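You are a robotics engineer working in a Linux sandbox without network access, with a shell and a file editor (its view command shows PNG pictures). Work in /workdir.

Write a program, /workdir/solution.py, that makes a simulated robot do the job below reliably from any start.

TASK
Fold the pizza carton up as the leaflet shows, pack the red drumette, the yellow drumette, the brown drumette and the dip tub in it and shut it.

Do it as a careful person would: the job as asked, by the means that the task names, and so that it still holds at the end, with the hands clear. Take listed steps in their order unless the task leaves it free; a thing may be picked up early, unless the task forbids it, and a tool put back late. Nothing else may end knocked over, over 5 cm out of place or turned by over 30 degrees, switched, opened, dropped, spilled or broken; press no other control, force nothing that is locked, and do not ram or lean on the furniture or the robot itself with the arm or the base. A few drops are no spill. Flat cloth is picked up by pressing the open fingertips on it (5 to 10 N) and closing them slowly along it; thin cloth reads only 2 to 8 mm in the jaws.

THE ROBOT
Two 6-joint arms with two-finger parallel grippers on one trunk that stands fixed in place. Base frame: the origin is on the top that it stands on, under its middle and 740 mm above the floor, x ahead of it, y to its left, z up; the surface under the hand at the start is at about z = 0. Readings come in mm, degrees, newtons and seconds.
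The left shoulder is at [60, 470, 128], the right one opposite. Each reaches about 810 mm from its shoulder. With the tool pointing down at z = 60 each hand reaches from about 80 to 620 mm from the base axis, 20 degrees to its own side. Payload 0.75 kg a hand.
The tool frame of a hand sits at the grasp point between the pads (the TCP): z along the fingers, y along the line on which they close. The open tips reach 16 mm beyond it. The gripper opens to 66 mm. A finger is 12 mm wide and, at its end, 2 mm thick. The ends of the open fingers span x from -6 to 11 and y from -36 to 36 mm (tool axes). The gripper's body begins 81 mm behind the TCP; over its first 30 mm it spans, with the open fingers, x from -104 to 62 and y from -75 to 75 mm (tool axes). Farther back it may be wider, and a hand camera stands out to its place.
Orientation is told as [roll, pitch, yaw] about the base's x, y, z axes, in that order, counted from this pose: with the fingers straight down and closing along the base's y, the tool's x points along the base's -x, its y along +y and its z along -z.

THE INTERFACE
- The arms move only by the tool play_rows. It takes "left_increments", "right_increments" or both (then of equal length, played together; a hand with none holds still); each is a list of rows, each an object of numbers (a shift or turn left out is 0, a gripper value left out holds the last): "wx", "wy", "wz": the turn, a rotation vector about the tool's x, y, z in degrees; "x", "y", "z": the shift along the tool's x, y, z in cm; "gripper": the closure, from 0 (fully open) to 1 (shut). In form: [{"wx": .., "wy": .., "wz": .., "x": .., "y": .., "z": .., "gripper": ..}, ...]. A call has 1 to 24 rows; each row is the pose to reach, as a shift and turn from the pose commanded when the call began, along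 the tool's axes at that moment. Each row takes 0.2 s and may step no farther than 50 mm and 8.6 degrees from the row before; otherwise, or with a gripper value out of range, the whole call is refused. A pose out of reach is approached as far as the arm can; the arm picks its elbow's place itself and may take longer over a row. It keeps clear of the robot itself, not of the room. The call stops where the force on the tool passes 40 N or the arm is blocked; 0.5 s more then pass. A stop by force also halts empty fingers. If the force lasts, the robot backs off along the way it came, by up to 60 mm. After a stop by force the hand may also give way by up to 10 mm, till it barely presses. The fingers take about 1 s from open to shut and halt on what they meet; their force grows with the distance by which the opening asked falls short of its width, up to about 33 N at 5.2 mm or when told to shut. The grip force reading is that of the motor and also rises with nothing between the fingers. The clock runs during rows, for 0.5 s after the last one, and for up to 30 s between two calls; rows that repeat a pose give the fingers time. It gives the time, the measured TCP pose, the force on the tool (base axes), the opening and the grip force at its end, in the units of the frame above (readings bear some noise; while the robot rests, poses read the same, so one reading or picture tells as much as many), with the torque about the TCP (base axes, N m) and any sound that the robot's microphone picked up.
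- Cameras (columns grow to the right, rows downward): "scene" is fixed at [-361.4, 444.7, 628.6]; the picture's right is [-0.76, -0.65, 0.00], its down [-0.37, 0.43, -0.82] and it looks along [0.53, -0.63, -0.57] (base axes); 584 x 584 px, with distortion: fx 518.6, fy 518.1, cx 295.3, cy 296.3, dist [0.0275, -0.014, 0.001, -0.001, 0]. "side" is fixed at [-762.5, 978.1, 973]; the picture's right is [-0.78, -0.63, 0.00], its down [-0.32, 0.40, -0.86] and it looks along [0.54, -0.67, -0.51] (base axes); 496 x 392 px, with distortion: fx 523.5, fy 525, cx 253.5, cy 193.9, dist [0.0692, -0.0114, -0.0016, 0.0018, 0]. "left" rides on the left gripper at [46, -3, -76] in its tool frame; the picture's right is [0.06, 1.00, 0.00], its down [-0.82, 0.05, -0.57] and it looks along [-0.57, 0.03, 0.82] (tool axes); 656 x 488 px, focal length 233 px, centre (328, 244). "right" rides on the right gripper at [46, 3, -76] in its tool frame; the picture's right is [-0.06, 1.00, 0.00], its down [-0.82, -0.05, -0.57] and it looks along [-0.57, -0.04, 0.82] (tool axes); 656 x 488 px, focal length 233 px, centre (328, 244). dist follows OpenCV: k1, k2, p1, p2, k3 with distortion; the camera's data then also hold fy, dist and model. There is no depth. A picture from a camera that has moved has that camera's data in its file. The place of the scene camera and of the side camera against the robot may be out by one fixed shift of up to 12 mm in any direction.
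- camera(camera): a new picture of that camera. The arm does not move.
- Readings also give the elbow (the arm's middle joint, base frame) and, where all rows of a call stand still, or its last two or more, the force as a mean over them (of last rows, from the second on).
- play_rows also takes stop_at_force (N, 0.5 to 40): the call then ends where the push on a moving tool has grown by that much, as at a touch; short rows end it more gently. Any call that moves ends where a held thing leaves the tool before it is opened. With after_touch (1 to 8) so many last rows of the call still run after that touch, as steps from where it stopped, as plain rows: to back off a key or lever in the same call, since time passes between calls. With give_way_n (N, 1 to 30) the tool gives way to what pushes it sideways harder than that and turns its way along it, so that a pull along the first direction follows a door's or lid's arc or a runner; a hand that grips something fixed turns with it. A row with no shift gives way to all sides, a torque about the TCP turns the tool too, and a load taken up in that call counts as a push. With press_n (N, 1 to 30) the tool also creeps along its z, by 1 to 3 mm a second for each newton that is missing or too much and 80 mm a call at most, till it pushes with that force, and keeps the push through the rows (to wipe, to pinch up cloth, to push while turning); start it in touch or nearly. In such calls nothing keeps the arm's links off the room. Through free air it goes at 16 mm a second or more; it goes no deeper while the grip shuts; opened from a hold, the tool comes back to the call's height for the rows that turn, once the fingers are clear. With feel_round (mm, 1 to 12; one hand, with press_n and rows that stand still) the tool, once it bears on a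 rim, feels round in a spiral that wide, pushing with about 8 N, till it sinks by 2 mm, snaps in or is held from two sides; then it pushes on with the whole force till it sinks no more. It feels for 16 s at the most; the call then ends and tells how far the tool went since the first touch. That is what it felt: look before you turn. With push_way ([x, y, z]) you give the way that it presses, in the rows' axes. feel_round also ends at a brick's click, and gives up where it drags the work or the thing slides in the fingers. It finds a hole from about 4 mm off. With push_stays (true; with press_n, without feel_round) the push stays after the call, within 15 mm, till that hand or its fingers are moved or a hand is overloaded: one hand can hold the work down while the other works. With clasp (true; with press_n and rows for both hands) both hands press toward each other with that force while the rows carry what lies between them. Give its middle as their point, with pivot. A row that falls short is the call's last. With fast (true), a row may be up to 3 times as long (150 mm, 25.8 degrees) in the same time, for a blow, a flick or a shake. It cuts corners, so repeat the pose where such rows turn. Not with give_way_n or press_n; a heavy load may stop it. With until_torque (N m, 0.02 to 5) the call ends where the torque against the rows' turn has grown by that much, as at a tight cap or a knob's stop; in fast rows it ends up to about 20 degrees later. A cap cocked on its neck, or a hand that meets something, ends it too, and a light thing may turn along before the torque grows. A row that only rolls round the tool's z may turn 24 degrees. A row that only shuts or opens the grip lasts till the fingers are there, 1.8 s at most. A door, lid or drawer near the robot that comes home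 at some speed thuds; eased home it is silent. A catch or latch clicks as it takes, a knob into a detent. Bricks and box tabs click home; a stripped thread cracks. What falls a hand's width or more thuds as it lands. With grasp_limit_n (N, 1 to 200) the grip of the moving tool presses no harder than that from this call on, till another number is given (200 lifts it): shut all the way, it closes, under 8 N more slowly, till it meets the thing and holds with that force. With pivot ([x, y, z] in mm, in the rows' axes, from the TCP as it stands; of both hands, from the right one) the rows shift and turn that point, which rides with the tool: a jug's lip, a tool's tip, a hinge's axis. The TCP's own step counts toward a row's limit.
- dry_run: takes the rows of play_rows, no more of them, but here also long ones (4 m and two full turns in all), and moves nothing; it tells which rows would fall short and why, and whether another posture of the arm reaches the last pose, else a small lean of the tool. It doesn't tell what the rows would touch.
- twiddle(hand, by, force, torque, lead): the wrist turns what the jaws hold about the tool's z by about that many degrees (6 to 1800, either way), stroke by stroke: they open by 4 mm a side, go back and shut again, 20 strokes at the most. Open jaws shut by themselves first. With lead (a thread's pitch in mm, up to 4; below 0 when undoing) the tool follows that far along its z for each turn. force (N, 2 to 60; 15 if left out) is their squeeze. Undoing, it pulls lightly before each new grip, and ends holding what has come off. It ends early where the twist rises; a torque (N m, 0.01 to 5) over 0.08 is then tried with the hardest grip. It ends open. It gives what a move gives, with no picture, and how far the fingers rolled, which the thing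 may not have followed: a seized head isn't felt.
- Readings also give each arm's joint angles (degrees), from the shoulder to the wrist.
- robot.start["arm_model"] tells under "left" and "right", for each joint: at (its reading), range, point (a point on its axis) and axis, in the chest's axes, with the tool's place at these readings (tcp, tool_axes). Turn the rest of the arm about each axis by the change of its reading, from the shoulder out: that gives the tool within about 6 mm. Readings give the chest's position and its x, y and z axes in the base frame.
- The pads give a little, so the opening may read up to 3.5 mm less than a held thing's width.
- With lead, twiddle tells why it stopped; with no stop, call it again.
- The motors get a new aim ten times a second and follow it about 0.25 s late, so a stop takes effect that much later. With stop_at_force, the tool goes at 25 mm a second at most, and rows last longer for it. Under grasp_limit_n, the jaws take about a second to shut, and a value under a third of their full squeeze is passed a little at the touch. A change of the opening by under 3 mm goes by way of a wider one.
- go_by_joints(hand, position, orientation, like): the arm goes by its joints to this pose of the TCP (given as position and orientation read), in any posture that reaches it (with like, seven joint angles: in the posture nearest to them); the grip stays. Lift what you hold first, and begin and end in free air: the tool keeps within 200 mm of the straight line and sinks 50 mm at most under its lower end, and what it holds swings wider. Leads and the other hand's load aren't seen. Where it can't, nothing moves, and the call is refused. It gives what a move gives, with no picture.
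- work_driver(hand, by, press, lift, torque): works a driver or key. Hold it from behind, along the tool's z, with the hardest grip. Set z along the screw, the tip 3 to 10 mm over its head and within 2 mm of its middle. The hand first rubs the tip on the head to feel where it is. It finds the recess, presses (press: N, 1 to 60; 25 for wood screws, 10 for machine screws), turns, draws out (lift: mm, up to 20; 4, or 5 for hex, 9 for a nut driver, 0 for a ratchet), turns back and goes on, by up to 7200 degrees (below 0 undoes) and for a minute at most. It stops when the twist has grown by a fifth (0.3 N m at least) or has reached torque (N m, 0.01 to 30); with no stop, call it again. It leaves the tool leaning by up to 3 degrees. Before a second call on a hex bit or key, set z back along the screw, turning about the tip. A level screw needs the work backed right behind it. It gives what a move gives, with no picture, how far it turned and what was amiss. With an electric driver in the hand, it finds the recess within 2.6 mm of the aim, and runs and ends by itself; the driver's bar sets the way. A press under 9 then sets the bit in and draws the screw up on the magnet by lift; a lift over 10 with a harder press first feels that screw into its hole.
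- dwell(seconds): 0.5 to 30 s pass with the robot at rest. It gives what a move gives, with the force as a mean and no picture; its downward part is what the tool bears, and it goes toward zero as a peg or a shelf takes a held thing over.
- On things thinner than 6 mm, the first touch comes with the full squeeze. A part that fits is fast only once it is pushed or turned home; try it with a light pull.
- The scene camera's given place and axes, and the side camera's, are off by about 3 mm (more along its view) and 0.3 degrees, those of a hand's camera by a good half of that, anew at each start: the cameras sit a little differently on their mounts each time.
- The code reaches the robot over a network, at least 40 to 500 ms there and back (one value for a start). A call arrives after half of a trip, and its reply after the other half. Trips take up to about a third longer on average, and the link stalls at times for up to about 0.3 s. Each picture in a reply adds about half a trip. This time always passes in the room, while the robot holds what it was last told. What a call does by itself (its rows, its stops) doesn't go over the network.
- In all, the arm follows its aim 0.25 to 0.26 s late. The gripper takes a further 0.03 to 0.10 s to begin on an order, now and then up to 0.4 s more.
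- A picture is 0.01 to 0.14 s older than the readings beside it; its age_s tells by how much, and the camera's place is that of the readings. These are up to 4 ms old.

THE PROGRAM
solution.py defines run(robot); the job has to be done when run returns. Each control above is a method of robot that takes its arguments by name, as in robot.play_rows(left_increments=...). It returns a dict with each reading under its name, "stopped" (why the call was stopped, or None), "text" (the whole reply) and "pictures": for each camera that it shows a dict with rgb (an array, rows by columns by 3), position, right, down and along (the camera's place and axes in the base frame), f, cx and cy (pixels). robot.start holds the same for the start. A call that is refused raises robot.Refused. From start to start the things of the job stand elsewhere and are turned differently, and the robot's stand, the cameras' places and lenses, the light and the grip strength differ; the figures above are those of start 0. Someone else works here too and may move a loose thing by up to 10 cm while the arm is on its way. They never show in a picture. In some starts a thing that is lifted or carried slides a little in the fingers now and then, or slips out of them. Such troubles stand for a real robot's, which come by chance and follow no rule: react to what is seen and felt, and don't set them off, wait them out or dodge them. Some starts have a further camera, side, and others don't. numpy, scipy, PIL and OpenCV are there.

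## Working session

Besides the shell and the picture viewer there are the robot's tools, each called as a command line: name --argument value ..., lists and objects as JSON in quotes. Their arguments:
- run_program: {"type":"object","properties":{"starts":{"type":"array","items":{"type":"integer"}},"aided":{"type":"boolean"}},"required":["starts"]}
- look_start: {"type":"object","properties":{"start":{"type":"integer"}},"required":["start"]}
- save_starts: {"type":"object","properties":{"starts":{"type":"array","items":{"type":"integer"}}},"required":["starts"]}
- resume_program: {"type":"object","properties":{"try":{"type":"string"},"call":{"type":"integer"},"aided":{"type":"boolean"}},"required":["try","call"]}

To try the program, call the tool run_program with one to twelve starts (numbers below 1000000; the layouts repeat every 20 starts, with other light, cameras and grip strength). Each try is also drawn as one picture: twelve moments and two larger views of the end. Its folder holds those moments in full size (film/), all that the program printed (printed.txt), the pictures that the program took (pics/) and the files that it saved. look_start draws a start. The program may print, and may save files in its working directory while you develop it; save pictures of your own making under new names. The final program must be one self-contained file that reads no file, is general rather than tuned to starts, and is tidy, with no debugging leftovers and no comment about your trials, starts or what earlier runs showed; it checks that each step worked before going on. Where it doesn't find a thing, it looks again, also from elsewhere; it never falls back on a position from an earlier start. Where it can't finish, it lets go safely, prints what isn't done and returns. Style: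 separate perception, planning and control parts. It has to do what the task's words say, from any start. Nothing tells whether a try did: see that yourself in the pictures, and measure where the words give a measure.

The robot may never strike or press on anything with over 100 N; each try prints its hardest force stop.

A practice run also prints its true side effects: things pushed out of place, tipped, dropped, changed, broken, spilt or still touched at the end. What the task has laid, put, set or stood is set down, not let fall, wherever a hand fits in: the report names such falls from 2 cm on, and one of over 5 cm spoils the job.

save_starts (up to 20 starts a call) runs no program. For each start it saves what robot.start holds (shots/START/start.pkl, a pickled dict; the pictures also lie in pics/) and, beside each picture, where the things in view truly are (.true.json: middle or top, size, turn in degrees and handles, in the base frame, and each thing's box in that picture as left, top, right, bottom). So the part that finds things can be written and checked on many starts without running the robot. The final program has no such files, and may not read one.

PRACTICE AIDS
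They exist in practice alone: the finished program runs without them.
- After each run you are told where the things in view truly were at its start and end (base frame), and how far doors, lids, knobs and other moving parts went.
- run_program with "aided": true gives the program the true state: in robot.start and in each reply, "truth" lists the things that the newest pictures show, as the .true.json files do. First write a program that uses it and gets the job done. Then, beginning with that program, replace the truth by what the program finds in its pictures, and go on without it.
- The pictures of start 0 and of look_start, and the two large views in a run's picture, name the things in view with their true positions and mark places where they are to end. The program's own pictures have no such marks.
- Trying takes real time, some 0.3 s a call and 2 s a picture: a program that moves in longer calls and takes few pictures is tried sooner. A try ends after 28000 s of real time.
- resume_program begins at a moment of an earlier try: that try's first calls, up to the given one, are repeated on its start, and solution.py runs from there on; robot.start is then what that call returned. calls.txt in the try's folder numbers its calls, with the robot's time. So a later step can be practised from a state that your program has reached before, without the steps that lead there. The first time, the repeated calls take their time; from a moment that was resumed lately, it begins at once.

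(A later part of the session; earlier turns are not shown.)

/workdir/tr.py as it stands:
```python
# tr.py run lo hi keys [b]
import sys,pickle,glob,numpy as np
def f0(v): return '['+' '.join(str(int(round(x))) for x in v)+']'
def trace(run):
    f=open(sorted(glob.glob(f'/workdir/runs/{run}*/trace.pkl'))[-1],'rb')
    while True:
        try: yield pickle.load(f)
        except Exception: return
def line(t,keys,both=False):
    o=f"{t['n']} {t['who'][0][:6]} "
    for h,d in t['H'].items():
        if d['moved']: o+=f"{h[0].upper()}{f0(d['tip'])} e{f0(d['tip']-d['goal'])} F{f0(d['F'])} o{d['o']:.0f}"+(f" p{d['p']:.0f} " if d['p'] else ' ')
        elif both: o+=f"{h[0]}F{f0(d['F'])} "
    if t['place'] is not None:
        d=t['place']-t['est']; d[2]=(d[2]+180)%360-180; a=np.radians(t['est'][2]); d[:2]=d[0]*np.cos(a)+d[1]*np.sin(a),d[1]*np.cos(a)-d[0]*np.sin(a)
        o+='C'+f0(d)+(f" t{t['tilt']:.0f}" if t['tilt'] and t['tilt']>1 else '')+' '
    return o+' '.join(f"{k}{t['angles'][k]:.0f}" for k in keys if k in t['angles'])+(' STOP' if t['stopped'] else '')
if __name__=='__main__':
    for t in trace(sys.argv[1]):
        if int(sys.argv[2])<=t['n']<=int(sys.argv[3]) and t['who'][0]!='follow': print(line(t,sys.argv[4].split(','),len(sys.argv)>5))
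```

View /workdir/runs/097_start75/film.png

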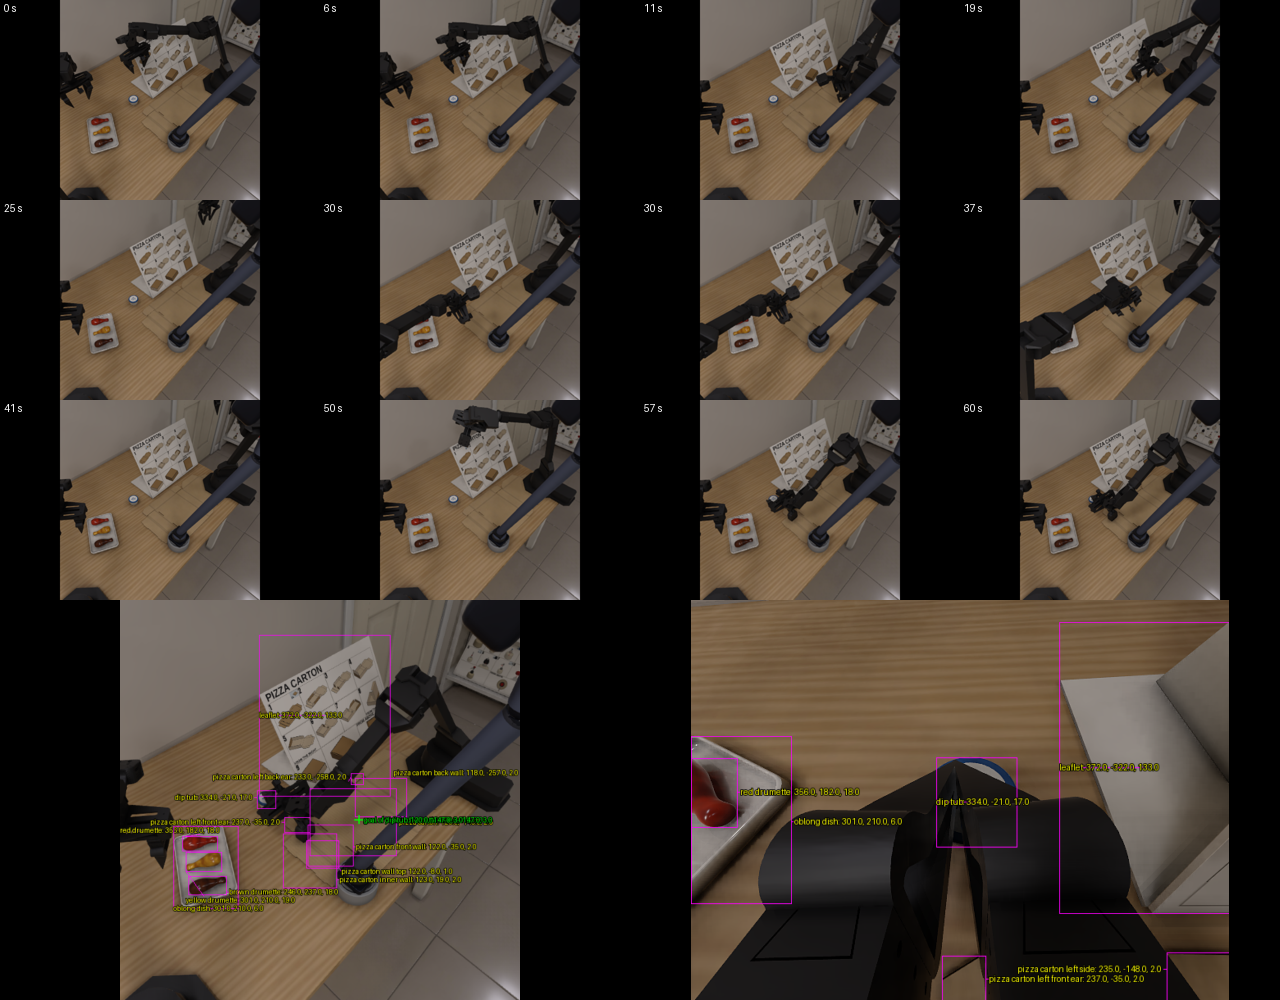

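```bash
cd /workdir && python3 tr.py 097_start72 0 99 X | tail; cat runs/097_start72/log.txt; echo; python3 tr.py 097_start64 0 99 X | tail -40; cat runs/097_start64/log.txt; tail -5 runs/097_start75/calls.txt; cat p/dev.py
```

```text
27 pick R[-217 -171 59] e[1 0 -1] F[0 4 2] o66 C[-5 0 0] 
29 pick R[-216 -174 43] e[1 -3 21] F[0 -1 5] o66 C[-5 -1 0]  STOP
11 err[-4 9 -1]; lea[3 -6 0] dip red[-2 -3 -6] yel[-1 -3 6] bro[-2 -3 -4] dis [3.3 10.7 -2.8 -9.2]; 26 dip; 28 dip; END stopped in row 5 (right hand): the force on the tool changed by as much as was asked; the commanded pose now lies on the row's line, as far along as the tool got; done [] 29 70s cpu 17; 
25 pick L[14 -318 54] e[0 -1 1] F[-1 0 2] o66 C[1 3 1] 
27 pick L[12 -317 16] e[0 0 1] F[-2 1 1] o66 C[1 3 1] 
28 pick L[13 -316 15] e[0 0 0] F[-4 4 10] o49 C[1 3 1] 
29 pick L[12 -317 86] e[0 0 -2] F[0 0 -3] o49 C[1 3 1] 
31 put L[11 -317 17] e[-1 -1 2] F[1 0 5] o49 C[1 3 1] 
32 put L[11 -318 88] e[-1 -1 0] F[0 0 -1] o56 C[1 3 1] 
38 pick L[11 -320 51] e[2 0 -3] F[3 0 1] o66 C[1 3 1] 
40 pick L[8 -321 16] e[0 -2 0] F[0 0 2] o66 C[1 3 1] 
41 pick L[9 -321 15] e[0 -2 0] F[0 0 3] o48 C[1 3 1] 
42 pick L[8 -322 86] e[0 -2 -2] F[1 0 -2] o48 C[1 3 1] 
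44 put L[-42 -493 15] e[1 1 0] F[0 0 3] o48 C[1 3 1] 
45 put L[-42 -493 87] e[1 1 0] F[0 0 -4] o56 C[1 3 1] 
49 pick L[-35 -496 53] e[0 1 0] F[-1 1 2] o66 C[1 3 1] 
51 pick L[-36 -495 15] e[-1 1 -1] F[-1 1 2] o66 C[1 3 1] 
52 pick L[-35 -495 13] e[0 0 -3] F[0 0 5] o48 C[1 3 1] 
53 pick L[-35 -496 86] e[0 0 -2] F[0 0 -2] o48 C[1 3 1] 
lea[5 -1 0] dip[1 5 0] red yel[3 5 -4] bro[1 5 4] dis[12 51 4] [-1.8 -6.2 -0.2 -0.2]; 24 dip; 26 dip; 33 dip(lying) tilt77; DOWN? True; 37 dip(lying) tilt77; 39 dip(lying) tilt77; 46 dip; UP; 48 dip; 50 dip; END stopped in row 8 (left hand): the held thing left the tool; the commanded pose is now the measured one; done [] 54 119s cpu 28; 22 52.9 s camera
23 54.5 s play_rows
24 54.6 s camera
25 57.0 s play_rows
26 59.8 s play_rows

# ---------------------------------------------------------------- dev
import pickle,base64,traceback,time,sys
TRACE=open('trace.pkl','wb')
LOG=open('log.txt','w')
def log(*a): _print(*a,file=LOG,flush=True,end='; ')
_print=print
def print(*a,**k): log('PRINT',str(a[0]).replace('the force on the tool passed its limit at','force').split('(the readings')[0][:90])
def f1(v): return '['+' '.join(f'{x:.1f}' for x in v)+']'
def f0(v): return '['+' '.join(f'{x:.0f}'.replace('-0','0') if abs(x)<.5 else f'{x:.0f}' for x in v)+']'
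SHORT={'left side':'LS','right side':'RS','left front ear':'LFE','right front ear':'RFE','left back ear':'LBE','right back ear':'RBE','front wall':'FW','wall top':'WT','inner wall':'IW','back wall':'BW','lid':'LID','flap':'FL','left wing':'LW','right wing':'RW'}
TRUE={k:'pizza carton '+{'flap':'lid flap','left wing':'left lid wing','right wing':'right lid wing'}.get(k,k) for k in SHORT}
def short(n): return SHORT.get(n,n[:3])
class Spy:
    """robot wrapper that keeps the newest truth and counts calls"""
    def __init__(s,robot,n=0):
        s.r=robot; s.start=robot.start; s.Refused=robot.Refused; s.th={}; s.n=n; s.now={}; s.keep(robot.start)
    def keep(s,r):
        t={t['name']:t for t in r.get('truth') or []}; s.now.update(t); s.th.update(t); return r
    def __getattr__(s,k):
        def call(**a):
            if k!='camera': s.now={}
            r=getattr(s.r,k)(**a); s.n+=1
            extra={k:str(v)[:70] for k,v in r.items() if k not in('text','truth','pictures','time_s','stopped') and not k.startswith(('left_','right_','chest','left joints','right joints','stops so','stopped in')) and v}
            if extra: log('!',s.n,*extra.values())
            s.keep(r)
            if k=='play_rows' and s.job: s.trace(r,a)
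            return r
        return call
    job=None
    def trace(s,r,a):
        w=s.job; e=w.estimate; t=s.now.get('pizza carton'); Ci=inv(e.carton); f=sys._getframe(); who=[]
        while f:
            if f.f_code.co_name not in('trace','call','_call','_play','move','<lambda>'): who.append(f.f_code.co_name)
            f=f.f_back
        H={h:dict(tip=apply(Ci@e.tool(h,read_joints(r,h)),FINGERTIP),goal=apply(Ci@w.arms.goal(h),FINGERTIP),F=Ci[:3,:3]@r[h+'_wrist_force'],o=r[h+'_opening'],g=r[h+'_gripper_force'],p=w.arms.arm[h].push,moved=h+'_increments' in a,q=read_joints(r,h)) for h in HANDS}
        pickle.dump(dict(n=s.n,who=who[:2],H=H,stopped=r['stopped'],est=e.place,place=s.place() if t else None,tilt=t and t['tilt'],angles={SHORT[k]:s.now[v]['now'] for k,v in TRUE.items() if v in s.now}),TRACE); TRACE.flush()
    def angles(s): return {k:s.th[v]['now'] for k,v in TRUE.items() if v in s.th}
    def place(s):
        t=s.th.get('pizza carton'); return np.array([*t['centre'][:2],t['yaw']],float) if t else None
    def tr(s):
        t=s.now.get('pizza carton'); o=''
        if t: o+=f"C{f0(t['centre'])} y{t['yaw']%360:.0f} "+(f"t{t['tilt']} " if t['tilt'] else '')
        return o+' '.join(f"{SHORT[k]}{s.now[v]['now']:.0f}" for k,v in TRUE.items() if v in s.now and abs(s.now[v]['now'])>1.5)
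class DevEyes(Eyes):
    said=None
    def record(s,what,pre):
        r=s.robot; pics={v.name:{**v.picture,'rgb':cv2.imencode('.png',v.picture['rgb'])[1].tobytes()} for v in s.views}; a=s.job.arms
        pickle.dump(dict(n=r.n,what=what,pics=pics,pre=pre,x=s.estimate.x.copy(),mount=s.estimate.mount,place=r.place(),angles=r.angles(),live=list(r.now),seen=dict(s.things),
            things={n:t for n,t in r.th.items() if 'carton' not in n},q={h:a.joints(h) for h in HANDS}),open(f'rec_{r.n:04d}.pkl','wb'))
    def check(s,*hands):
        e=s.estimate; r=s.robot; pre=(e.x.copy(),e.cov.copy(),s.before,set(s.unsure),s.handled); t0=time.process_time()
        try: super().check(*hands)
        finally: s.record('check',pre)
        A=e.angles(); T={k:v for k,v in r.angles().items() if TRUE[k] in r.now}; o=[]; s.said=s.said or dict.fromkeys(A,0)
        for k,a in A.items():
            bad=k in T and abs(T[k]-a)>6 and not(k in FRONT[1:] and a>60)
            if abs(a-s.said[k])>7 or bad: o.append(f'{SHORT[k]}{a:.0f}'+(f'({T[k]:.0f})' if bad else '')+'?'*(k in s.unsure)); s.said[k]=a
        if 'pizza carton' in r.now:
            d=e.place-r.place(); d[2]=wrap(d[2])
            if norm(d[:2])>9 or abs(d[2])>2.5: o.append('err'+f0(d))
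        d=e.place-pre[0][e.PLACE]
        if norm(d[:2])>22 or abs(d[2])>7: o.append('surprise'+f0(d))
        q=match_quality(s.views,e.x)
        if q<1.0: o.append(f'q{q:.1f}')
        if time.process_time()-t0>25: o.append(f'{time.process_time()-t0:.0f}s')
        if o: log(r.n,*o)
        s.job.dump()
    def spot(s,hand,name,*others):
        try: super().spot(hand,name,*others)
        finally: s.record(name,None)
        log(s.robot.n,s.tell(name))
    def tell(s,name):
        t=s.robot.th.get('oblong dish' if name=='dish' else name); p=place_of(s.things[name]@pose(17*Z*(name==TUB)))
        if not t: return name[:3]+'@'+f0(p)
        d=p-[*t['centre'][:2],t['yaw']]; d[2]=0 if name==TUB else wrap(2*d[2])/2 if name=='dish' else wrap(d[2])
        return name[:3]+'(lying)'*bool(s.things[name][2,2]<.9)+(f0(d) if norm(d)>5 else '')+(f" tilt{t['tilt']}" if t['tilt'] and t['tilt']>8 else '')
class DevJob(Job):
    def dump(s):
        a=s.arms; reply={k:v for k,v in a.reply.items() if k not in('pictures','truth','text')}; e=s.eyes
        st=(a.robot.n,s.estimate.__dict__,{h:x.__dict__ for h,x in a.arm.items()},reply,a.robot.th,[x.name for x in s.done],s.dish_way,s.parked,a.clicks,e.things,e.packed,e.unsure,s.held)
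        open(f'state_{a.robot.n}.txt','w').write(base64.b64encode(pickle.dumps(st)).decode())
    def state(s,h):
        Ci=inv(s.estimate.carton); T=s.arms.tool(h); G=s.arms.goal(h); rd=lambda k:s.arms.reading(h,k)
        return f"{h[0].upper()}{f0(apply(Ci@T,FINGERTIP))} e{f0(Ci[:3,:3]@(T[:3,3]-G[:3,3]))} F{f0(Ci[:3,:3]@rd('wrist_force'))} o{rd('opening')} g{rd('gripper_force'):.0f}"
def make_job(robot,state):
    spy=Spy(robot); room=Room()
    if state is None: est=Estimate(robot.start); arms=Arms(spy,est); eyes=DevEyes(spy,est,room); w=DevJob(arms,eyes,room)
    else:
        est=Estimate.__new__(Estimate); arms=Arms.__new__(Arms); arms.robot=spy; arms.estimate=est; arms.arm={}
        spy.n,est.__dict__,arm,arms.reply,th,names,home,parked,arms.clicks,things,packed,unsure,held=pickle.loads(base64.b64decode(state)); spy.th={**th,**spy.th}
        for h in HANDS: arms.arm[h]=Arm.__new__(Arm); arms.arm[h].__dict__=arm[h]
        eyes=DevEyes(spy,est,room); w=DevJob(arms,eyes,room); eyes.things,eyes.packed,eyes.unsure,w.held,w.dish_way,w.parked=things,packed if isinstance(packed,dict) else {n:inv(est.carton)@things[n] for n in packed},unsure,held,home if isinstance(home,list) else [],parked; eyes.locked=arms.clicks>0; w.presses=int('tabs' in names)
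        for n in SOLIDS:
            if n not in packed and not(held and held[0]==n): room.set(n,SOLIDS[n](things[n]))
        st={x.name:x for g in w.planner.groups for x in g}; w.done=[st[n] for n in names]
    eyes.job=spy.job=w; plan0=Planner.plan; said=[None]
    def plan(*a):
        p=plan0(*a)
        t='none' if p is None else f">{f0(p.way[-1])}" if len(p.way)>1 else f"{p.option.hand[0]}{str(p.option.how if not isinstance(p.option.how,tuple) else [x for x in p.option.how if np.isscalar(x)]).replace(' ','')}{short(p.helper.how) if p.helper and isinstance(p.helper.how,str) else ''}"
        if t!=said[0]: log(t+(f' {p.ease:.2f}' if p and p.ease<.7 else ''))
        said[0]=t; return p
    Planner.plan=plan
    return w
def fine(w,n=1,least=3):
    mv=w.move
    def move(h,steps,**k):
        if len(steps)<least: return mv(h,steps,**k)
        for i in range(0,len(steps),n): mv(h,steps[i:i+n],**k)
    w.move=move
def guarded(w,body):
    t0=time.time()
    try: body()
    except Trouble as t: log('END',t)
    except Exception: log(traceback.format_exc()[-900:])
    log('done',[short(x.name) for x in w.done][-1:],w.arms.robot.n,f'{time.time()-t0:.0f}s cpu {time.process_time():.0f}')
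```

```bash
cd /workdir && cat p/d_room.py p/e_plan.py
```

```text
# ======================================================================================
# Planning: room for the carton and the arms
# ======================================================================================
# A solid is a function of x, y and z that gives the distance from it.


def upright(outside, top):
    def gap(x, y, z):
        out, above = outside(x, y), z - top
        return np.hypot(np.maximum(out, 0), np.maximum(above, 0)) + np.minimum(np.maximum(out, above), 0)
    return gap


def post(middle, radius, top):
    return upright(lambda x, y: np.hypot(x - middle[0], y - middle[1]) - radius, top)


def block(place, size):
    def outside(x, y):
        x, y = x - place[0], y - place[1]
        along = np.abs(x * cos(place[2]) + y * sin(place[2])) - size[0] / 2
        across = np.abs(y * cos(place[2]) - x * sin(place[2])) - size[1] / 2
        return np.hypot(np.maximum(along, 0), np.maximum(across, 0)) + np.minimum(np.maximum(along, across), 0)
    return upright(outside, size[2])


def leaflet_solid(leaflet):
    """A block whose face slopes back, along its y, from its foot to its ridge."""
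    box, (_, depth, height) = block(place_of(leaflet), LEAFLET_SIZE), LEAFLET_SIZE
    normal = leaflet[:3, :3] @ [0, -height, depth / 2 + LEAFLET_RIDGE] / np.hypot(depth / 2 + LEAFLET_RIDGE, height)
    foot = apply(leaflet, [0, -depth / 2, 0])
    return lambda x, y, z: np.maximum(box(x, y, z), normal[0] * x + normal[1] * y + normal[2] * z - normal @ foot)


def dish_solid(dish):
    """The dish, as high as the drumettes in it."""
    return block(place_of(dish), (125, 200, 34))


SOLIDS = {"leaflet": leaflet_solid, "dish": dish_solid, TUB: lambda tub: post(apply(tub, 17 * Z), 27, 34 + tub[2, 3])}
TRUNK = [post((0, 0), 52, 45), post((0, 0), 36, 100), post((0, 0), 20, 900)]
ARM_FEET = [solid for at in SHOULDER.values()
            for solid in (post(at, 108, 75), post(at, 62, 170), block((-50, at[1], 0), (190, 204, 75)))]
TABLE_EDGE = -45.0
JOINT_SWEEP = np.array([1, 1, 1, 1 / 3, 1 / 3, 1 / 3])  # how much room a joint's turn takes
AT_EASE = {"joint": 12.0, "reach": 22.0, "gap": 16.0, "apart": 28.0}


def ball_gap(a, b, in_step=False):
    """Least gap between two rows of sets of balls: between any two sets, or between those that go together."""
    (middles_a, radii_a), (middles_b, radii_b) = a, b
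    if in_step:
        return min(ball_gap((one, radii_a), (other, radii_b)) for one, other in zip(middles_a, middles_b))
    apart = cdist(middles_a.reshape(-1, 3), middles_b.reshape(-1, 3)).reshape(-1, len(radii_a), middles_b.size // 3)
    return ((apart.min(0) - radii_a[:, None]).min(0).reshape(-1, len(radii_b)) - radii_b).min()


class Room:
    """The things on the table that the carton and the arms have to keep clear of, as tables of distances."""

    LOW, CELL, CELLS = np.array([-400, -820, 0]), 5.0, np.array([261, 321, 66])

    def __init__(self):
        self.things, self._joined = {}, {}
        self.set("robot", *TRUNK, *ARM_FEET)
        self.things["robot"][:2] = 99  # flat card slides under the robot's feet

    def set(self, name, *solids):
        """Puts a thing into the room; without solids, takes it out."""
        x, y, z = (low + self.CELL * np.arange(count) for low, count in zip(self.LOW, self.CELLS))
        table = np.full((len(z), len(x), len(y)), 99, np.int8)
        for solid, layers in itertools.product(solids, np.array_split(np.arange(len(z)), 11)):
            table[layers] = np.clip(np.rint(solid(x[:, None], y, z[layers, None, None])), -99, table[layers])
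        self.things[name], self._joined = table, {}

    def _table(self, but):
        names = frozenset(self.things).difference(but)
        if names not in self._joined:
            self._joined[names] = functools.reduce(np.minimum, map(self.things.get, names))
        return self._joined[names]

    def _cells(self, points):
        x, y, z = np.moveaxis(np.clip(np.rint((points - self.LOW) / self.CELL).astype(int), 0, self.CELLS - 1), -1, 0)
        return z, x, y

    def gap(self, points, but=()):
        return self._table(but)[self._cells(points)].astype(float)

    def carton_gap(self, places, points, but=()):
        return self.gap(apply(flat_pose(places), points), but).min(-1)

    def lattice_gaps(self, lattice, points, but=()):
        """The same for all places of a lattice (x, y, yaw) whose steps are three cells."""
        windows = sliding_window_view(self._table(but), [3 * count - 2 for count in lattice.shape[:2]], (1, 2))[..., ::3, ::3]
        return np.stack([windows[self._cells(apply(corner, points))].min(0) for corner in flat_pose(lattice[0, 0])], -1).ravel()

    def ease(self, hand, tools, but=()):
        """1 where an arm takes a row of poses with room to spare; under 0 where it can't."""
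        ease = np.full(len(tools), -1.0)
        wrists = tools[..., :3, 3] - HAND_LENGTH * tools[..., :3, 2]
        spare = UPPER_ARM + FOREARM - 4 - norm(wrists - SHOULDER[hand], axis=-1).max(-1)
        some = np.nonzero(spare > 0)[0]
        q = joints_for(hand, tools[some])
        free = np.minimum(joint_margin(q).min(-1) / AT_EASE["joint"], np.minimum(spare[some] / AT_EASE["reach"], 1.0))
        able = (free > 0) & (np.abs(np.diff(q, axis=-2)).max((-1, -2), initial=0) < 120)
        some = some[able]
        middles, radii = arm_balls(hand, tools[some], q[able])
        gaps = (self.gap(middles, but) - radii).min((-1, -2), initial=99)
        over_table = middles[..., :2, 0].min((-1, -2), initial=99) - TABLE_EDGE
        ease[some] = np.minimum(free[able], np.minimum(gaps, over_table) / AT_EASE["gap"])
        return ease

    def route(self, hand, start, goal, balls):
        """Joint angles that lead an arm from start to goal, clear of everything and of these balls. It is the shortest
        way through a net of stops, whose links are checked as they come into question."""
        def gap(a, b):
            qs = np.linspace(a, b, int(np.abs((b - a) * JOINT_SWEEP).max() / 2) + 2)
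            middles, radii = arm_balls(hand, tool_pose(hand, qs), qs)
            return min((np.minimum(self.gap(middles), middles[..., 2]) - radii).min(), ball_gap((middles, radii), balls))

        ends = min(gap(start, start), gap(goal, goal))
        if gap(start, goal) >= min(25.0, ends - 4):
            return [goal]
        shifts = np.array(list(itertools.product((-90, 0, 90), (-110, 0, 110), (50, 120, 200))))
        stops = joints_for(hand, pose(shifts)[:, None] @ tool_pose(hand, np.linspace(start, goal, 4))).reshape(-1, 6)
        tucked = [[q[0], *posture, q[5]] for q in np.linspace(start, goal, 3) for posture in ([-10, 75, 0, 60], [-35, 85, 0, 90])]
        stops = np.vstack([start, goal, stops[joint_margin(stops) > 4], tucked])
        lengths = cdist(stops * JOINT_SWEEP, stops * JOINT_SWEEP) + 8
        own = np.array([gap(stop, stop) for stop in stops])
        gaps, checked = np.minimum.outer(own, own), set()
        for wanted in (min(25.0, ends - 4), min(12.0, ends - 4), min(4.0, ends - 7)):
            for _ in range(150):
                before, way = csgraph.dijkstra(lengths * (gaps >= wanted), indices=1, return_predecessors=True)[1], [0]
                while before[way[-1]] >= 0:
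                    way.append(before[way[-1]])
                for i, j in set(zip(way, way[1:])) - checked:
                    gaps[i, j] = gaps[j, i] = gap(stops[i], stops[j])
                    checked.add((i, j))
                if len(way) == 1:
                    break
                if gaps[way[:-1], way[1:]].min() >= wanted:
                    return stops[way[1:]]
        raise Trouble(f"no free way for the {hand} hand")


# ======================================================================================
# Planning: where the carton has to stand for each step, and which hand does what
# ======================================================================================

LEAST_EASE = 0.3
LATTICE = np.stack(np.meshgrid(np.arange(15.0, 481, 15), np.arange(-400.0, 331, 15), np.arange(0.0, 360, 5), indexing="ij"), -1)
PLACES = LATTICE.reshape(-1, 3)
HOPELESS = 3000.0


class Option(NamedTuple):
    """A way for one hand to do a step: its telling tool poses as a function of the carton's poses."""
    hand: str
    tools: Callable
    how: object = None
    cost: float = 0.0
    gripper: np.ndarray = None  # the balls' middles in the carton's frame, if they are fixed in it


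def fixed_to_carton(hand, tools, how=None, cost=0.0):
    tools = np.array(tools)
    return Option(hand, lambda cartons: cartons[..., None, :, :] @ tools, how, cost, apply(tools, GRIPPER_BALLS[:, :3]))


def leaning_home(hand, tips, yaw, lean, how=None, cost=0.0):
    """Fingertips at points of the carton, the tool turned and leaning with respect to the way to its shoulder."""
    def tools(cartons):
        points = apply(cartons, tips)
        way = SHOULDER[hand] - points.mean(-2)
        heading = atan2(way[..., 1], way[..., 0])
        rot = pointing(heading + 180 + yaw, lean, heading)[..., None, :, :]
        return pose(points - rot @ FINGERTIP, rot)
    return Option(hand, tools, how, cost + lean)


class Need:
    """What a step needs: room for the carton's points, one of the options and, if there are helpers, one that fits
    with it. If they are in step, the two hands take their poses together, one by one."""

    def __init__(self, points, options, helpers=None, fits=lambda option, helper: True, in_step=False):
        def crowding(option, helper):
            if option.hand == helper.hand or not fits(option, helper):
                return np.inf
            if option.gripper is None or helper.gripper is None:
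                return 0.0
            radii = GRIPPER_BALLS[:, 3]
            return self.price(ball_gap((option.gripper, radii), (helper.gripper, radii), in_step) / AT_EASE["apart"])

        self.points, self.options, self.helpers, self.in_step = points, options, helpers, in_step
        self.crowding = np.array([[crowding(option, helper) for helper in helpers] if helpers else [0.0] for option in options])

    @staticmethod
    def price(ease):
        return np.where(ease >= LEAST_EASE, 250 * (1 - np.minimum(ease, 1)), np.inf)


class Stage(NamedTuple):
    """A part of the job: what it needs, as a function of the panels' angles, and the angles that it leaves."""
    name: str
    need: Callable
    leaves: dict


class Plan(NamedTuple):
    way: np.ndarray  # the carton's places, from where it is to where the step is done
    option: Option
    helper: Option
    ease: float


def distances_from(place):
    return norm(np.c_[PLACES[:, :2] - place[:2], 3 * wrap(PLACES[:, 2] - place[2])], axis=1)


def place_number(place):
    return int(distances_from(place).argmin())


def shape_after(stages):
    return {**dict.fromkeys(PANELS, 0.0), **{panel: angle for stage in stages for panel, angle in stage.leaves.items()}}


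def handles(angles):
    """The walls by which the carton can be gripped. Without one it can be slid, but not turned."""
    return [name for name in SIDES if angles[name] > 55]


def option_balls(carton, hand, tools):
    return arm_balls(hand, tools(carton), joints_for(hand, tools(carton)))


class Planner:
    """Looks ahead over all stages, in a lattice of places. Things that can be put aside don't count there: the tub,
    and the dish as long as the carton is being folded, if that is asked for."""

    def __init__(self, room, groups, without_dish=False):
        self.room, self.groups, self.without_dish = room, groups, without_dish
        number = np.arange(len(PLACES)).reshape(LATTICE.shape[:3])
        self.links = np.hstack([[number[:-1].ravel(), number[1:].ravel()], [number[:, :-1].ravel(), number[:, 1:].ravel()],
                                [number.ravel(), np.roll(number, 1, 2).ravel()]])
        self.forget()

    def forget(self):
        self._outlooks, self._prices = {}, {}

    def _absent(self, done):
        return (TUB, "dish") if self.without_dish and not shape_after(done)["back wall"] else (TUB,)

    def _prices_at(self, need, places, but):
        """(numbers of the places that might do, ease and price of each option and each helper there)."""
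        def rate(options):
            cartons = flat_pose(places[usable])
            ease = np.array([self.room.ease(option.hand, option.tools(cartons), but) for option in options])
            return ease, np.array([[option.cost] for option in options]) + need.price(ease)

        usable = np.arange(len(places))
        ease, price = rate(need.options)
        usable = np.nonzero(np.isfinite(price).any(0))[0]
        alone = np.ones((1, len(usable))), np.zeros((1, len(usable)))
        return usable, ease[:, usable], price[:, usable], *(rate(need.helpers) if need.helpers else alone)

    def best(self, need, places, costs, but=()):
        """(cost, place's number, option, helper, ease) of the cheapest way to meet a need at one of these places."""
        found = (np.inf,)
        if not need.options or need.helpers == []:
            return found
        usable, ease, price, helper_ease, helper_price = self._prices_at(need, places, but)
        room = self.room.carton_gap(places[usable], need.points, but) / AT_EASE["gap"]
        prices = price[:, None] + helper_price + need.price(room) + costs[usable]
        hopes = prices + need.crowding[..., None]
        for n in np.argsort(hopes.min((0, 1))):
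            balls = functools.cache(functools.partial(option_balls, flat_pose(places[usable[n]])))
            for i, j in sorted(map(tuple, np.argwhere(hopes[..., n] < found[0])), key=lambda pair: hopes[(*pair, n)])[:40]:
                if hopes[i, j, n] < found[0]:
                    option, helper = need.options[i], need.helpers[j] if need.helpers else None
                    apart = ball_gap(balls(*option[:2]), balls(*helper[:2]), need.in_step) / AT_EASE["apart"] if helper else 1
                    if prices[i, j, n] + need.price(apart) < found[0]:
                        found = (prices[i, j, n] + need.price(apart), usable[n], option, helper,
                                 min(ease[i, n], helper_ease[j, n], room[n], apart))
        return found

    def _spread(self, costs, gaps, turning, least=6):
        """For each place, the least sum of a place's cost and the way from there; and the place before it on that way."""
        toll = np.where(gaps >= least, 4.5 * (1 + np.clip(20.0 - gaps, 0, 30) / 5), np.inf)[self.links].max(0)
        toll[-len(PLACES):] += 0 if turning else np.inf
        free, sources = np.isfinite(toll), np.nonzero(np.isfinite(costs))[0]
        ends = np.hstack([self.links[:, free], [np.full(len(sources), len(PLACES)), sources]])
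        graph = sparse.coo_matrix((np.r_[toll[free], costs[sources] + 1], tuple(ends)), (len(PLACES) + 1,) * 2)
        sums, before = csgraph.dijkstra(graph, directed=False, indices=len(PLACES), return_predecessors=True)
        return sums[:-1].astype(np.float32), before[:-1]

    def _stage_costs(self, stage, done):
        """For each place, the cost of doing a stage there, and all the rest. The arms are tried at a sample of places."""
        need, absent = stage.need(shape_after(done)), self._absent(done)
        room = need.price(self.room.lattice_gaps(LATTICE, need.points, absent) / AT_EASE["gap"])
        prices = self._prices.setdefault(stage.name, np.full(len(PLACES), np.nan, np.float32))
        some = np.nonzero(np.isfinite(room) & np.isnan(prices) & (PLACES @ [1, 2, 3] // 15 % 3 == 0))[0]
        prices[some] = np.inf
        for batch in np.array_split(some, len(some) // 1000 + 1) if need.options and need.helpers != [] else []:
            usable, _, price, _, helper_price = self._prices_at(need, PLACES[batch], absent)
            prices[batch[usable]] = (price[:, None] + helper_price + need.crowding[..., None]).min((0, 1))
        return np.fmin(room + prices, HOPELESS) + self.outlook([*done, stage])

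    def pending(self, done):
        """The stages that may come next."""
        names = {stage.name for stage in done}
        return next(filter(None, ([stage for stage in group if stage.name not in names] for group in self.groups)), [])

    def _choices(self, done):
        key = frozenset(stage.name for stage in done)
        if key not in self._outlooks:
            shape = shape_after(done)
            gaps = self.room.lattice_gaps(LATTICE, carton_points(shape), self._absent(done))
            self._outlooks[key] = [(stage, *self._spread(self._stage_costs(stage, done), gaps, handles(shape))) for stage in self.pending(done)]
        return self._outlooks[key]

    def outlook(self, done):
        """For each place, the cost of the rest of the job from there."""
        return np.min([costs for _, costs, _ in self._choices(done)] or [np.zeros(len(PLACES))], 0)

    def next_stage(self, done, place):
        """The stage that is best done next, and the lattice's way to where it is done."""
        way = [place_number(place)]
        stage, _, before = min(self._choices(done), key=lambda choice: choice[1][way[0]])
        while before[way[-1]] < len(PLACES):
            way.append(before[way[-1]])
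        return stage, PLACES[way]

    def cost(self, done, place):
        return self.outlook(done)[place_number(place)]

    def swept(self, done, place, count=99):
        """Points (x, y) over which the carton is expected to pass in the next stages."""
        done, points = list(done), [apply(flat_pose(place), carton_points(shape_after(done)))]
        while self.pending(done) and len(points) <= count:
            stage, way = self.next_stage(done, place)
            points.append(apply(flat_pose(way[::-1][::2]), carton_points(shape_after(done))).reshape(-1, 3))
            done, place = [*done, stage], way[-1]
        return np.vstack(points)[:, :2]

    def plan(self, need, place, angles, outlook, but=()):
        """Where and how a step is best done, in view of what comes after it; None if nowhere."""
        here, turning = place_number(place), handles(angles)
        places = PLACES if turning else PLACES * [1, 1, 0] + place * Z
        near = distances_from(PLACES[here]) < 16
        gaps = self.room.lattice_gaps(LATTICE, carton_points(angles), but)
        ways, before = self._spread(np.where(np.arange(len(PLACES)) == here, 0, np.inf), gaps, turning, min(6, gaps[here] - 2))
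        costs = ways + outlook + 110
        found = self.best(need, place[None], outlook[near].min(keepdims=True), but)
        found = found[0], None, *found[2:]
        order = np.nonzero((costs < found[0]) & (self.room.lattice_gaps(LATTICE, need.points, but) >= LEAST_EASE * AT_EASE["gap"]))[0]
        order = order[np.argsort(costs[order])]
        for batch in np.array_split(order, len(order) // 500 + 1):
            if not len(batch) or found[0] < costs[batch[0]] + 60:
                break
            better = self.best(need, places[batch], costs[batch], but)
            if better[0] < found[0]:
                found = better[0], batch[better[1]], *better[2:]
        if found[0] == np.inf:
            return None
        numbers = [] if found[1] is None else [found[1]]
        while numbers and before[numbers[0]] not in (here, len(PLACES)):
            numbers.insert(0, before[numbers[0]])
        way = np.vstack([place, places[numbers]])
        way[:, 2] = np.unwrap(way[:, 2], period=360)
        return Plan(way, *found[2:])

    def leg(self, way, points, holds):
        """The longest straight move along a way that one of the holds can make: (places, hold), or None."""
        least = min(8.0, self.room.carton_gap(way, points).min() - 3)
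        for end in way[:0:-1]:
            places = np.linspace(way[0], end, int(norm((end - way[0]) * [1, 1, 3]) / 12) + 2)
            if self.room.carton_gap(places, points).min() >= least:
                apt = [hold for hold in holds if hold.how != "rest" or abs(end[2] - way[0, 2]) < 3]
                eases = [self.room.ease(hold.hand, hold.tools(flat_pose(places)).reshape(1, -1, 4, 4))[0] for hold in apt]
                prices = Need.price(np.array(eases)) + [hold.cost for hold in apt]
                if prices.min(initial=np.inf) < np.inf:
                    return places, apt[prices.argmin()]
        return None

    def plan_here(self, need, place):
        found = self.best(need, place[None], np.zeros(1))
        return Plan(place[None], *found[2:]) if found[0] < np.inf else None
```

```bash
cd /workdir && cat p/a_geo.py p/b_model.py p/c_state.py
```

```text
"""Folds the pizza carton, packs the three drumettes and the dip tub in it and shuts it.

Parts: geometry, models (arm and carton), perception, planning, control, skills, the job.
Lengths are in mm, angles in degrees, forces in N; poses are 4x4 matrices.
"""
import contextlib
import functools
import itertools
import math
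import re
from typing import Callable, NamedTuple

import cv2
import numpy as np
from numpy.lib.stride_tricks import sliding_window_view
from scipy import ndimage, sparse
from scipy.sparse import csgraph
from scipy.spatial import cKDTree
from scipy.spatial.distance import cdist
from scipy.spatial.transform import Rotation

# ======================================================================================
# Geometry
# ======================================================================================

inv = np.linalg.inv
norm = np.linalg.norm
X, Y, Z = np.eye(3)


def sin(deg):
    return np.sin(np.radians(deg))


def cos(deg):
    return np.cos(np.radians(deg))


def atan2(y, x):
    return np.degrees(np.arctan2(y, x))


def wrap(deg):
    return (deg + 180.0) % 360.0 - 180.0


def turn(axis, deg):
    """Rotation matrix about an axis; an array of angles gives an array of matrices."""
    k = np.asarray(axis, float) / norm(axis)
    cross = np.array([[0, -k[2], k[1]], [k[2], 0, -k[0]], [-k[1], k[0], 0]])
    deg = np.asarray(deg, float)[..., None, None]
    return np.eye(3) + sin(deg) * cross + (1 - cos(deg)) * cross @ cross


def rotvec(rot):
    return Rotation.from_matrix(rot).as_rotvec(degrees=True)


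def from_rotvec(vec):
    return Rotation.from_rotvec(vec, degrees=True).as_matrix()


def pose(point=(0, 0, 0), rot=np.eye(3)):
    point = np.asarray(point, float)
    out = np.zeros(np.broadcast_shapes(point.shape[:-1], rot.shape[:-2]) + (4, 4))
    out[..., :3, :3], out[..., :3, 3], out[..., 3, 3] = rot, point, 1
    return out


def flat_pose(place):
    """Pose of a thing on the table from its (x, y, yaw)."""
    place = np.asarray(place, float)
    return pose(place * [1, 1, 0], turn(Z, place[..., 2]))


def place_of(frame):
    return np.array([*frame[:2, 3], atan2(frame[1, 0], frame[0, 0])])


def apply(frame, points):
    points = np.asarray(points, float)
    if points.ndim == 1:
        return frame[..., :3, :3] @ points + frame[..., :3, 3]
    return points @ np.swapaxes(frame[..., :3, :3], -1, -2) + frame[..., None, :3, 3]


def shifted(frame, shift):
    return pose(shift) @ frame


def blend(a, b, share):
    rot = a[:3, :3] @ from_rotvec(rotvec(a[:3, :3].T @ b[:3, :3]) * share)
    return pose(a[:3, 3] + (b[:3, 3] - a[:3, 3]) * share, rot)


class Trouble(Exception):
    """A step did not work out."""


# ======================================================================================
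# Models: the arms
# ======================================================================================

HANDS = ("left", "right")
OTHER = {"left": "right", "right": "left"}
MIRROR = {"left": -1.0, "right": 1.0}
SHOULDER = {"left": np.array([60, 470, 127.9]), "right": np.array([60, -470, 127.9])}
UPPER_ARM, FOREARM, HAND_LENGTH, ELBOW_KINK = 305.9, 300.0, 199.7, 11.31
JOINT_RANGE = np.array([[-175, 175], [-104, 70], [19, 178], [-175, 175], [8, 126], [-175, 175.0]])
WRIST_TO_TOOL = turn(Y, 90)
TOOL_DOWN = np.diag([-1.0, 1.0, -1.0])
FULL_OPENING = 66.0
FINGERTIP = np.array([3.0, 0.0, 15.5])

# Balls (x, y, z, radius in the tool frame) that cover the gripper, the open fingers first.
FINGER_BALLS = 4
GRIPPER_BALLS = np.array([
    [3, -34, 8, 8], [3, 34, 8, 8], [0, -40, -32, 22], [0, 40, -32, 22],
    [-20, -64, -86, 14], [-20, 64, -86, 14], [16, -64, -86, 14], [16, 64, -86, 14],
    [0, -36, -75, 28], [0, 36, -75, 28], [52, 0, -82, 14], [-82, 0, -120, 34], [-8, 0, -120, 40],
    [0, 0, -160, 38], [0, 0, -200, 38]], float)


def arm_chain(hand, q):
    """Tool pose, and a point on and the direction of each joint's axis."""
    side, shoulder, q = MIRROR[hand], SHOULDER[hand], np.moveaxis(q, -1, 0)
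    waist = turn(Z, side * q[0])
    elbow = shoulder + waist @ turn(Y, q[1] + ELBOW_KINK) @ (UPPER_ARM * Z)
    fore = waist @ turn(Y, q[1] + q[2] - 90)
    wrist = elbow + fore @ (FOREARM * X)
    rolled = fore @ turn(X, side * q[3])
    pitched = rolled @ turn(Y, q[4])
    end = pitched @ turn(X, side * q[5])
    tool = pose(wrist + end @ (HAND_LENGTH * X), end @ WRIST_TO_TOOL)
    axes = [side * Z, waist[..., 1], waist[..., 1], side * fore[..., 0], rolled[..., 1], side * pitched[..., 0]]
    return tool, [shoulder, shoulder, elbow, wrist, wrist, wrist], axes


def tool_pose(hand, q):
    return arm_chain(hand, q)[0]


def joints_for(hand, tool):
    """Joint angles (elbow up) for any array of tool poses; NaN where out of reach."""
    side = MIRROR[hand]
    end = tool[..., :3, :3] @ WRIST_TO_TOOL.T
    wrist = tool[..., :3, 3] - end[..., 0] * HAND_LENGTH - SHOULDER[hand]
    waist = atan2(wrist[..., 1], wrist[..., 0])
    out, height, span = np.hypot(wrist[..., 0], wrist[..., 1]), wrist[..., 2], norm(wrist, axis=-1)
    bend = (UPPER_ARM ** 2 + span ** 2 - FOREARM ** 2) / (2 * UPPER_ARM * span)
    upper = atan2(out, height) - np.degrees(np.arccos(np.where(np.abs(bend) <= 1, bend, np.nan)))
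    slope = atan2(UPPER_ARM * cos(upper) - height, out - UPPER_ARM * sin(upper))
    m = np.swapaxes(turn(Z, waist) @ turn(Y, slope), -1, -2) @ end
    return np.stack([side * waist, upper - ELBOW_KINK, slope + 90 - upper + ELBOW_KINK,
                     side * atan2(m[..., 1, 0], -m[..., 2, 0]), np.degrees(np.arccos(np.clip(m[..., 0, 0], -1, 1))),
                     side * atan2(m[..., 0, 1], m[..., 0, 2])], -1)


def joint_margin(q):
    """Degrees left to the nearest joint limit."""
    return np.nan_to_num(np.minimum(q - JOINT_RANGE[:, 0], JOINT_RANGE[:, 1] - q).min(-1), nan=-99.0)


def arm_balls(hand, tool, q):
    """Middles and radii of balls that cover the gripper, the forearm and the elbow."""
    heading, upper = MIRROR[hand] * q[..., 0], q[..., 1] + ELBOW_KINK
    elbow = SHOULDER[hand] + UPPER_ARM * np.stack([cos(heading) * sin(upper), sin(heading) * sin(upper), cos(upper)], -1)
    gripper = apply(tool, GRIPPER_BALLS[:, :3])
    wrist = gripper[..., -1:, :]
    forearm = wrist + (elbow[..., None, :] - wrist) * np.array([0.2, 0.4, 0.6, 0.8, 1.0])[:, None]
    return np.concatenate([gripper, forearm], -2), np.r_[GRIPPER_BALLS[:, 3], np.full(5, 36.0)]


def joint_lag(hand, q, way):
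    """How far the soft joints rest behind their aim: sag, and friction against their last way."""
    tool, points, axes = arm_chain(hand, q)
    masses = ((points[2], 0.5, 2), (points[3], 0.5, 3), ((points[3] + tool[:3, 3]) / 2, 1.0, 6))
    load = np.array([sum(mass * np.cross(at - points[j], -Z) @ axes[j] for at, mass, joints in masses if j < joints)
                     for j in range(6)]) / 600
    friction = np.array([0.17, 0.37, 0.18, 0.13, 0.24, 0.23]) + np.array([0, 0.54, 0.34, 0, 0, 0]) * np.abs(load)
    return np.array([0, -1, -0.5, -2.5, -0.7, 0]) * load + way * friction


def joint_spring(hand, q, force, at):
    """How far the joints' aim has to lead for the tool's point `at` to exert a force."""
    tool, points, axes = arm_chain(hand, q)
    torque = (np.cross((apply(tool, at) - points) / 1000, force) * axes).sum(1)
    return np.array([0.44, 0.21, 0.22, 0.55, 0.25, 2.2]) * torque


def pointing(yaw, lean=0.0, towards=0.0):
    """Tool pointing down and turned by yaw, with its body leaning to the heading `towards`."""
    return turn(Z, towards) @ turn(Y, lean) @ turn(Z, yaw - towards) @ TOOL_DOWN


def with_tip_at(point, rot, sideways=0.0):
    """Tool pose that puts the fingertips' middle (or a point beside it, along y) at a point."""
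    return pose(np.asarray(point, float) - rot @ (FINGERTIP + sideways * Y), rot)


# ======================================================================================
# Models: the carton
# ======================================================================================
# Its frame lies on the table under the middle of the bottom, y towards the lid. A panel is
# given by its parent, a point on its crease, the way it points when flat, and its outline.

CARD = 3.0


def _band(half_width, y0, y1):
    return [(-half_width, y0), (half_width, y0), (half_width, y1), (-half_width, y1)]


def _twist(crease):
    """Generator of the turn about a crease."""
    hinge = shifted(flat_pose(crease), CARD / 2 * Z)
    return hinge @ np.array([[0, 0, -1, 0], [0, 0, 0, 0], [1, 0, 0, 0], [0, 0, 0, 0]]) @ inv(hinge)


def _panels():
    tabs = [(middle + x, y) for middle in (-49.5, 49.5) for x, y in ((-18, -186.8), (-17, -189.5), (17, -189.5), (18, -186.8))]
    panels = {
        "bottom": (None, (0, 0), 0, _band(91.5, -86.5, 86.5)),
        "front wall": ("bottom", (0, -86.5), -90, _band(92.5, -134.5, -86.5)),
        "wall top": ("front wall", (0, -134.5), -90, _band(88, -141.2, -134.5)),
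        "inner wall": ("wall top", (0, -141.2), -90, [(88.3, -141.2), (-88.3, -141.2), (-86, -186.8), *tabs, (86, -186.8)]),
        "back wall": ("bottom", (0, 86.5), 90, _band(91.2, 86.5, 134.5)),
        "lid": ("back wall", (0, 134.5), 90, _band(86.5, 134.5, 298.3)),
        "flap": ("lid", (0, 298.3), 90, [(-82, 298.3), (82, 298.3), (70.3, 337.3), (-70.3, 337.3)]),
    }
    for name, sign in (("right", 1), ("left", -1)):
        for part, parent, crease, heading, outline in (
                ("side", "bottom", (91.5, 0), 0, [(91.5, -83.2), (139.5, -83.2), (139.5, 83.2), (91.5, 83.2)]),
                ("front ear", f"{name} side", (116, -83.2), -90,
                 [(94.8, -83.2), (137.7, -83.2), (137.7, -121), (128, -143.2), (94.8, -143.2)]),
                ("back ear", f"{name} side", (116, 83.2), 90,
                 [(94.8, 83.2), (137.7, 83.2), (137.7, 119), (127.5, 139), (94.8, 139)]),
                ("wing", "lid", (86.5, 232), 0, [(86.5, 141), (99, 145.5), (113, 161), (125.6, 185), (125.6, 276.5), (86.5, 292)])):
            panels[f"{name} {part}"] = (parent, (sign * crease[0], crease[1]), heading if heading or sign > 0 else 180,
                                        [(sign * x, y) for x, y in outline])
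    return {name: dict(parent=parent, crease=flat_pose([*crease, heading]), twist=_twist([*crease, heading]),
                       outline=np.array(outline, float)) for name, (parent, crease, heading, outline) in panels.items()}


PANELS = _panels()
SIDES = ("right side", "left side")
FRONT = ("front wall", "wall top", "inner wall")
FRONT_EARS = ("right front ear", "left front ear")
LOCKED = (*SIDES, *FRONT, *FRONT_EARS)  # once the inner wall is rolled over
PANEL_WIDTH = {"left side": 48.0, "right side": 48.0, "left wing": 39.0, "right wing": 39.0, "flap": 39.0}


def panel_frames(angles):
    """For each panel, the pose that takes its points from the flat blank to the folded one."""
    frames = {}
    for name, panel in PANELS.items():
        angle, twist = math.radians(angles.get(name, 0.0)), panel["twist"]
        frames[name] = frames.get(panel["parent"], np.eye(4))
        if angle:
            frames[name] = frames[name] + frames[name] @ (math.sin(angle) * twist + (1 - math.cos(angle)) * twist @ twist)
    return frames


def carton_points(*shapes):
    """Points spread over the carton, in its frame, as it is folded in any of these shapes."""
    points = []
    for frames in map(panel_frames, shapes):
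        for name, panel in PANELS.items():
            corners = np.c_[panel["outline"], np.full(len(panel["outline"]), CARD / 2)]
            rim = np.vstack([np.linspace(a, b, int(np.ceil(norm(a - b) / 24)), endpoint=False)
                             for a, b in zip(corners, np.roll(corners, 1, 0))])
            shares = (1.0, 0.7, 0.35) if name == "lid" else (1.0,)
            points += [apply(frames[name], rim * share + corners.mean(0) * (1 - share)) for share in shares]
    points = np.vstack(points)
    return points[np.unique(np.round(points / 9), axis=0, return_index=True)[1]]


def springs_back_to(folded):
    """The angle that a crease keeps after it was folded this far."""
    return max(0.0, 0.62 * (folded - 12.0))



# ======================================================================================
# Perception: what is known of the arms' errors and of the carton's place
# ======================================================================================


def read_tool(reply, hand):
    rot = Rotation.from_euler("xyz", reply[f"{hand}_orientation"], degrees=True).as_matrix()
    return pose(reply[f"{hand}_position"], rot @ TOOL_DOWN)


def read_joints(reply, hand):
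    q = joints_for(hand, read_tool(reply, hand))
    return q if np.isfinite(q).all() else np.delete(reply[f"{hand}_joint angles"], 2)


def read_camera(picture):
    axes = np.c_[picture["right"], picture["down"], picture["along"]]
    return pose(picture["position"], Rotation.from_matrix(axes).as_matrix())


class Estimate:
    """Kalman filter over each arm's errors (joint offsets, camera shift, base shift), the scene camera's errors,
    the carton's place and its panels' angles."""

    ARM_SPREAD = [0.5, 0.4, 0.4, 2.2, 1.8, 2.7, 1.7, 1.3, 1.6, 2.3, 2.0, 1.2]
    SHIFT_PER_PITCH = 3.2  # an error in the wrist's pitch turns the tool more than it moves it
    SCENE_SPREAD = [7.0, 7.0, 7.0, 0.35, 0.35, 0.35]
    CREASES = list(PANELS)[1:]
    SCENE, PLACE, ANGLES = slice(24, 30), slice(30, 33), slice(33, None)

    def __init__(self, start):
        self.mount = {hand: inv(read_tool(start, hand)) @ read_camera(start["pictures"][hand]) for hand in HANDS}
        spread = np.array(self.ARM_SPREAD * 2 + self.SCENE_SPREAD + [0.0] * 3 + [0.3] * len(self.CREASES))
        root = np.diag(spread)
        root[[9, 21], [4, 16]] = self.SHIFT_PER_PITCH * spread[4]
        self.x, self.cov = np.zeros(len(spread)), root @ root.T

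    @property
    def place(self):
        return self.x[self.PLACE].copy()

    @property
    def carton(self):
        return flat_pose(self.place)

    def angles(self, x=None):
        return dict(zip(self.CREASES, (self.x if x is None else x)[self.ANGLES]))

    def slot(self, panel):
        return self.ANGLES.start + self.CREASES.index(panel)

    def errors(self, hand, x=None):
        first = 12 * HANDS.index(hand)
        return np.split((self.x if x is None else x)[first:first + 12], [6, 9])

    def tool(self, hand, q, x=None):
        """True pose of the tool at these joint readings."""
        offsets, _, base = self.errors(hand, x)
        return shifted(tool_pose(hand, q + offsets), base)

    def joints(self, hand, tool):
        """Joint readings at which the tool truly has this pose."""
        offsets, _, base = self.errors(hand)
        return joints_for(hand, shifted(tool, -base)) - offsets

    def camera(self, name, given, x=None):
        """True pose of a camera whose pose reads as given."""
        if name in HANDS:
            q = joints_for(name, given @ inv(self.mount[name]))
            return self.tool(name, q, x) @ shifted(self.mount[name], self.errors(name, x)[1])
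        shift, turned = np.split((self.x if x is None else x)[self.SCENE] * (name == "scene"), 2)
        return shifted(given, shift) @ pose(rot=from_rotvec(turned))

    def doubt(self, part, spread):
        """Makes a part of the state less certain."""
        slots = np.atleast_1d(np.arange(len(self.x))[part])
        self.cov[slots, slots] += np.square(spread)

    def reset(self, panel, angle, spread):
        slot = self.slot(panel)
        self.cov[slot] = self.cov[:, slot] = 0
        self.x[slot], self.cov[slot, slot] = angle, spread ** 2

    def spread(self, panel):
        return math.sqrt(max(self.cov[self.slot(panel), self.slot(panel)], 0))

    def update(self, slopes, miss, noise):
        spread = slopes @ self.cov @ slopes.T + noise
        gain = self.cov @ slopes.T @ inv(spread)
        self.x = self.x + gain @ miss
        self.cov = self.cov - gain @ spread @ gain.T

    def touch(self, hand, q, tip, level):
        """Takes in that a fingertip rests at this height. Tells by how much it was thought to be higher."""
        def height(x):
            return apply(self.tool(hand, q, x), tip)[2]
        slopes = np.array([[(height(self.x + 0.01 * way) - height(self.x)) / 0.01 for way in np.eye(len(self.x))]])
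        miss = height(self.x) - level
        self.doubt(12 * HANDS.index(hand) + 11, 1.0)
        self.update(slopes, np.array([-miss]), np.array([[0.04]]))
        return miss
```

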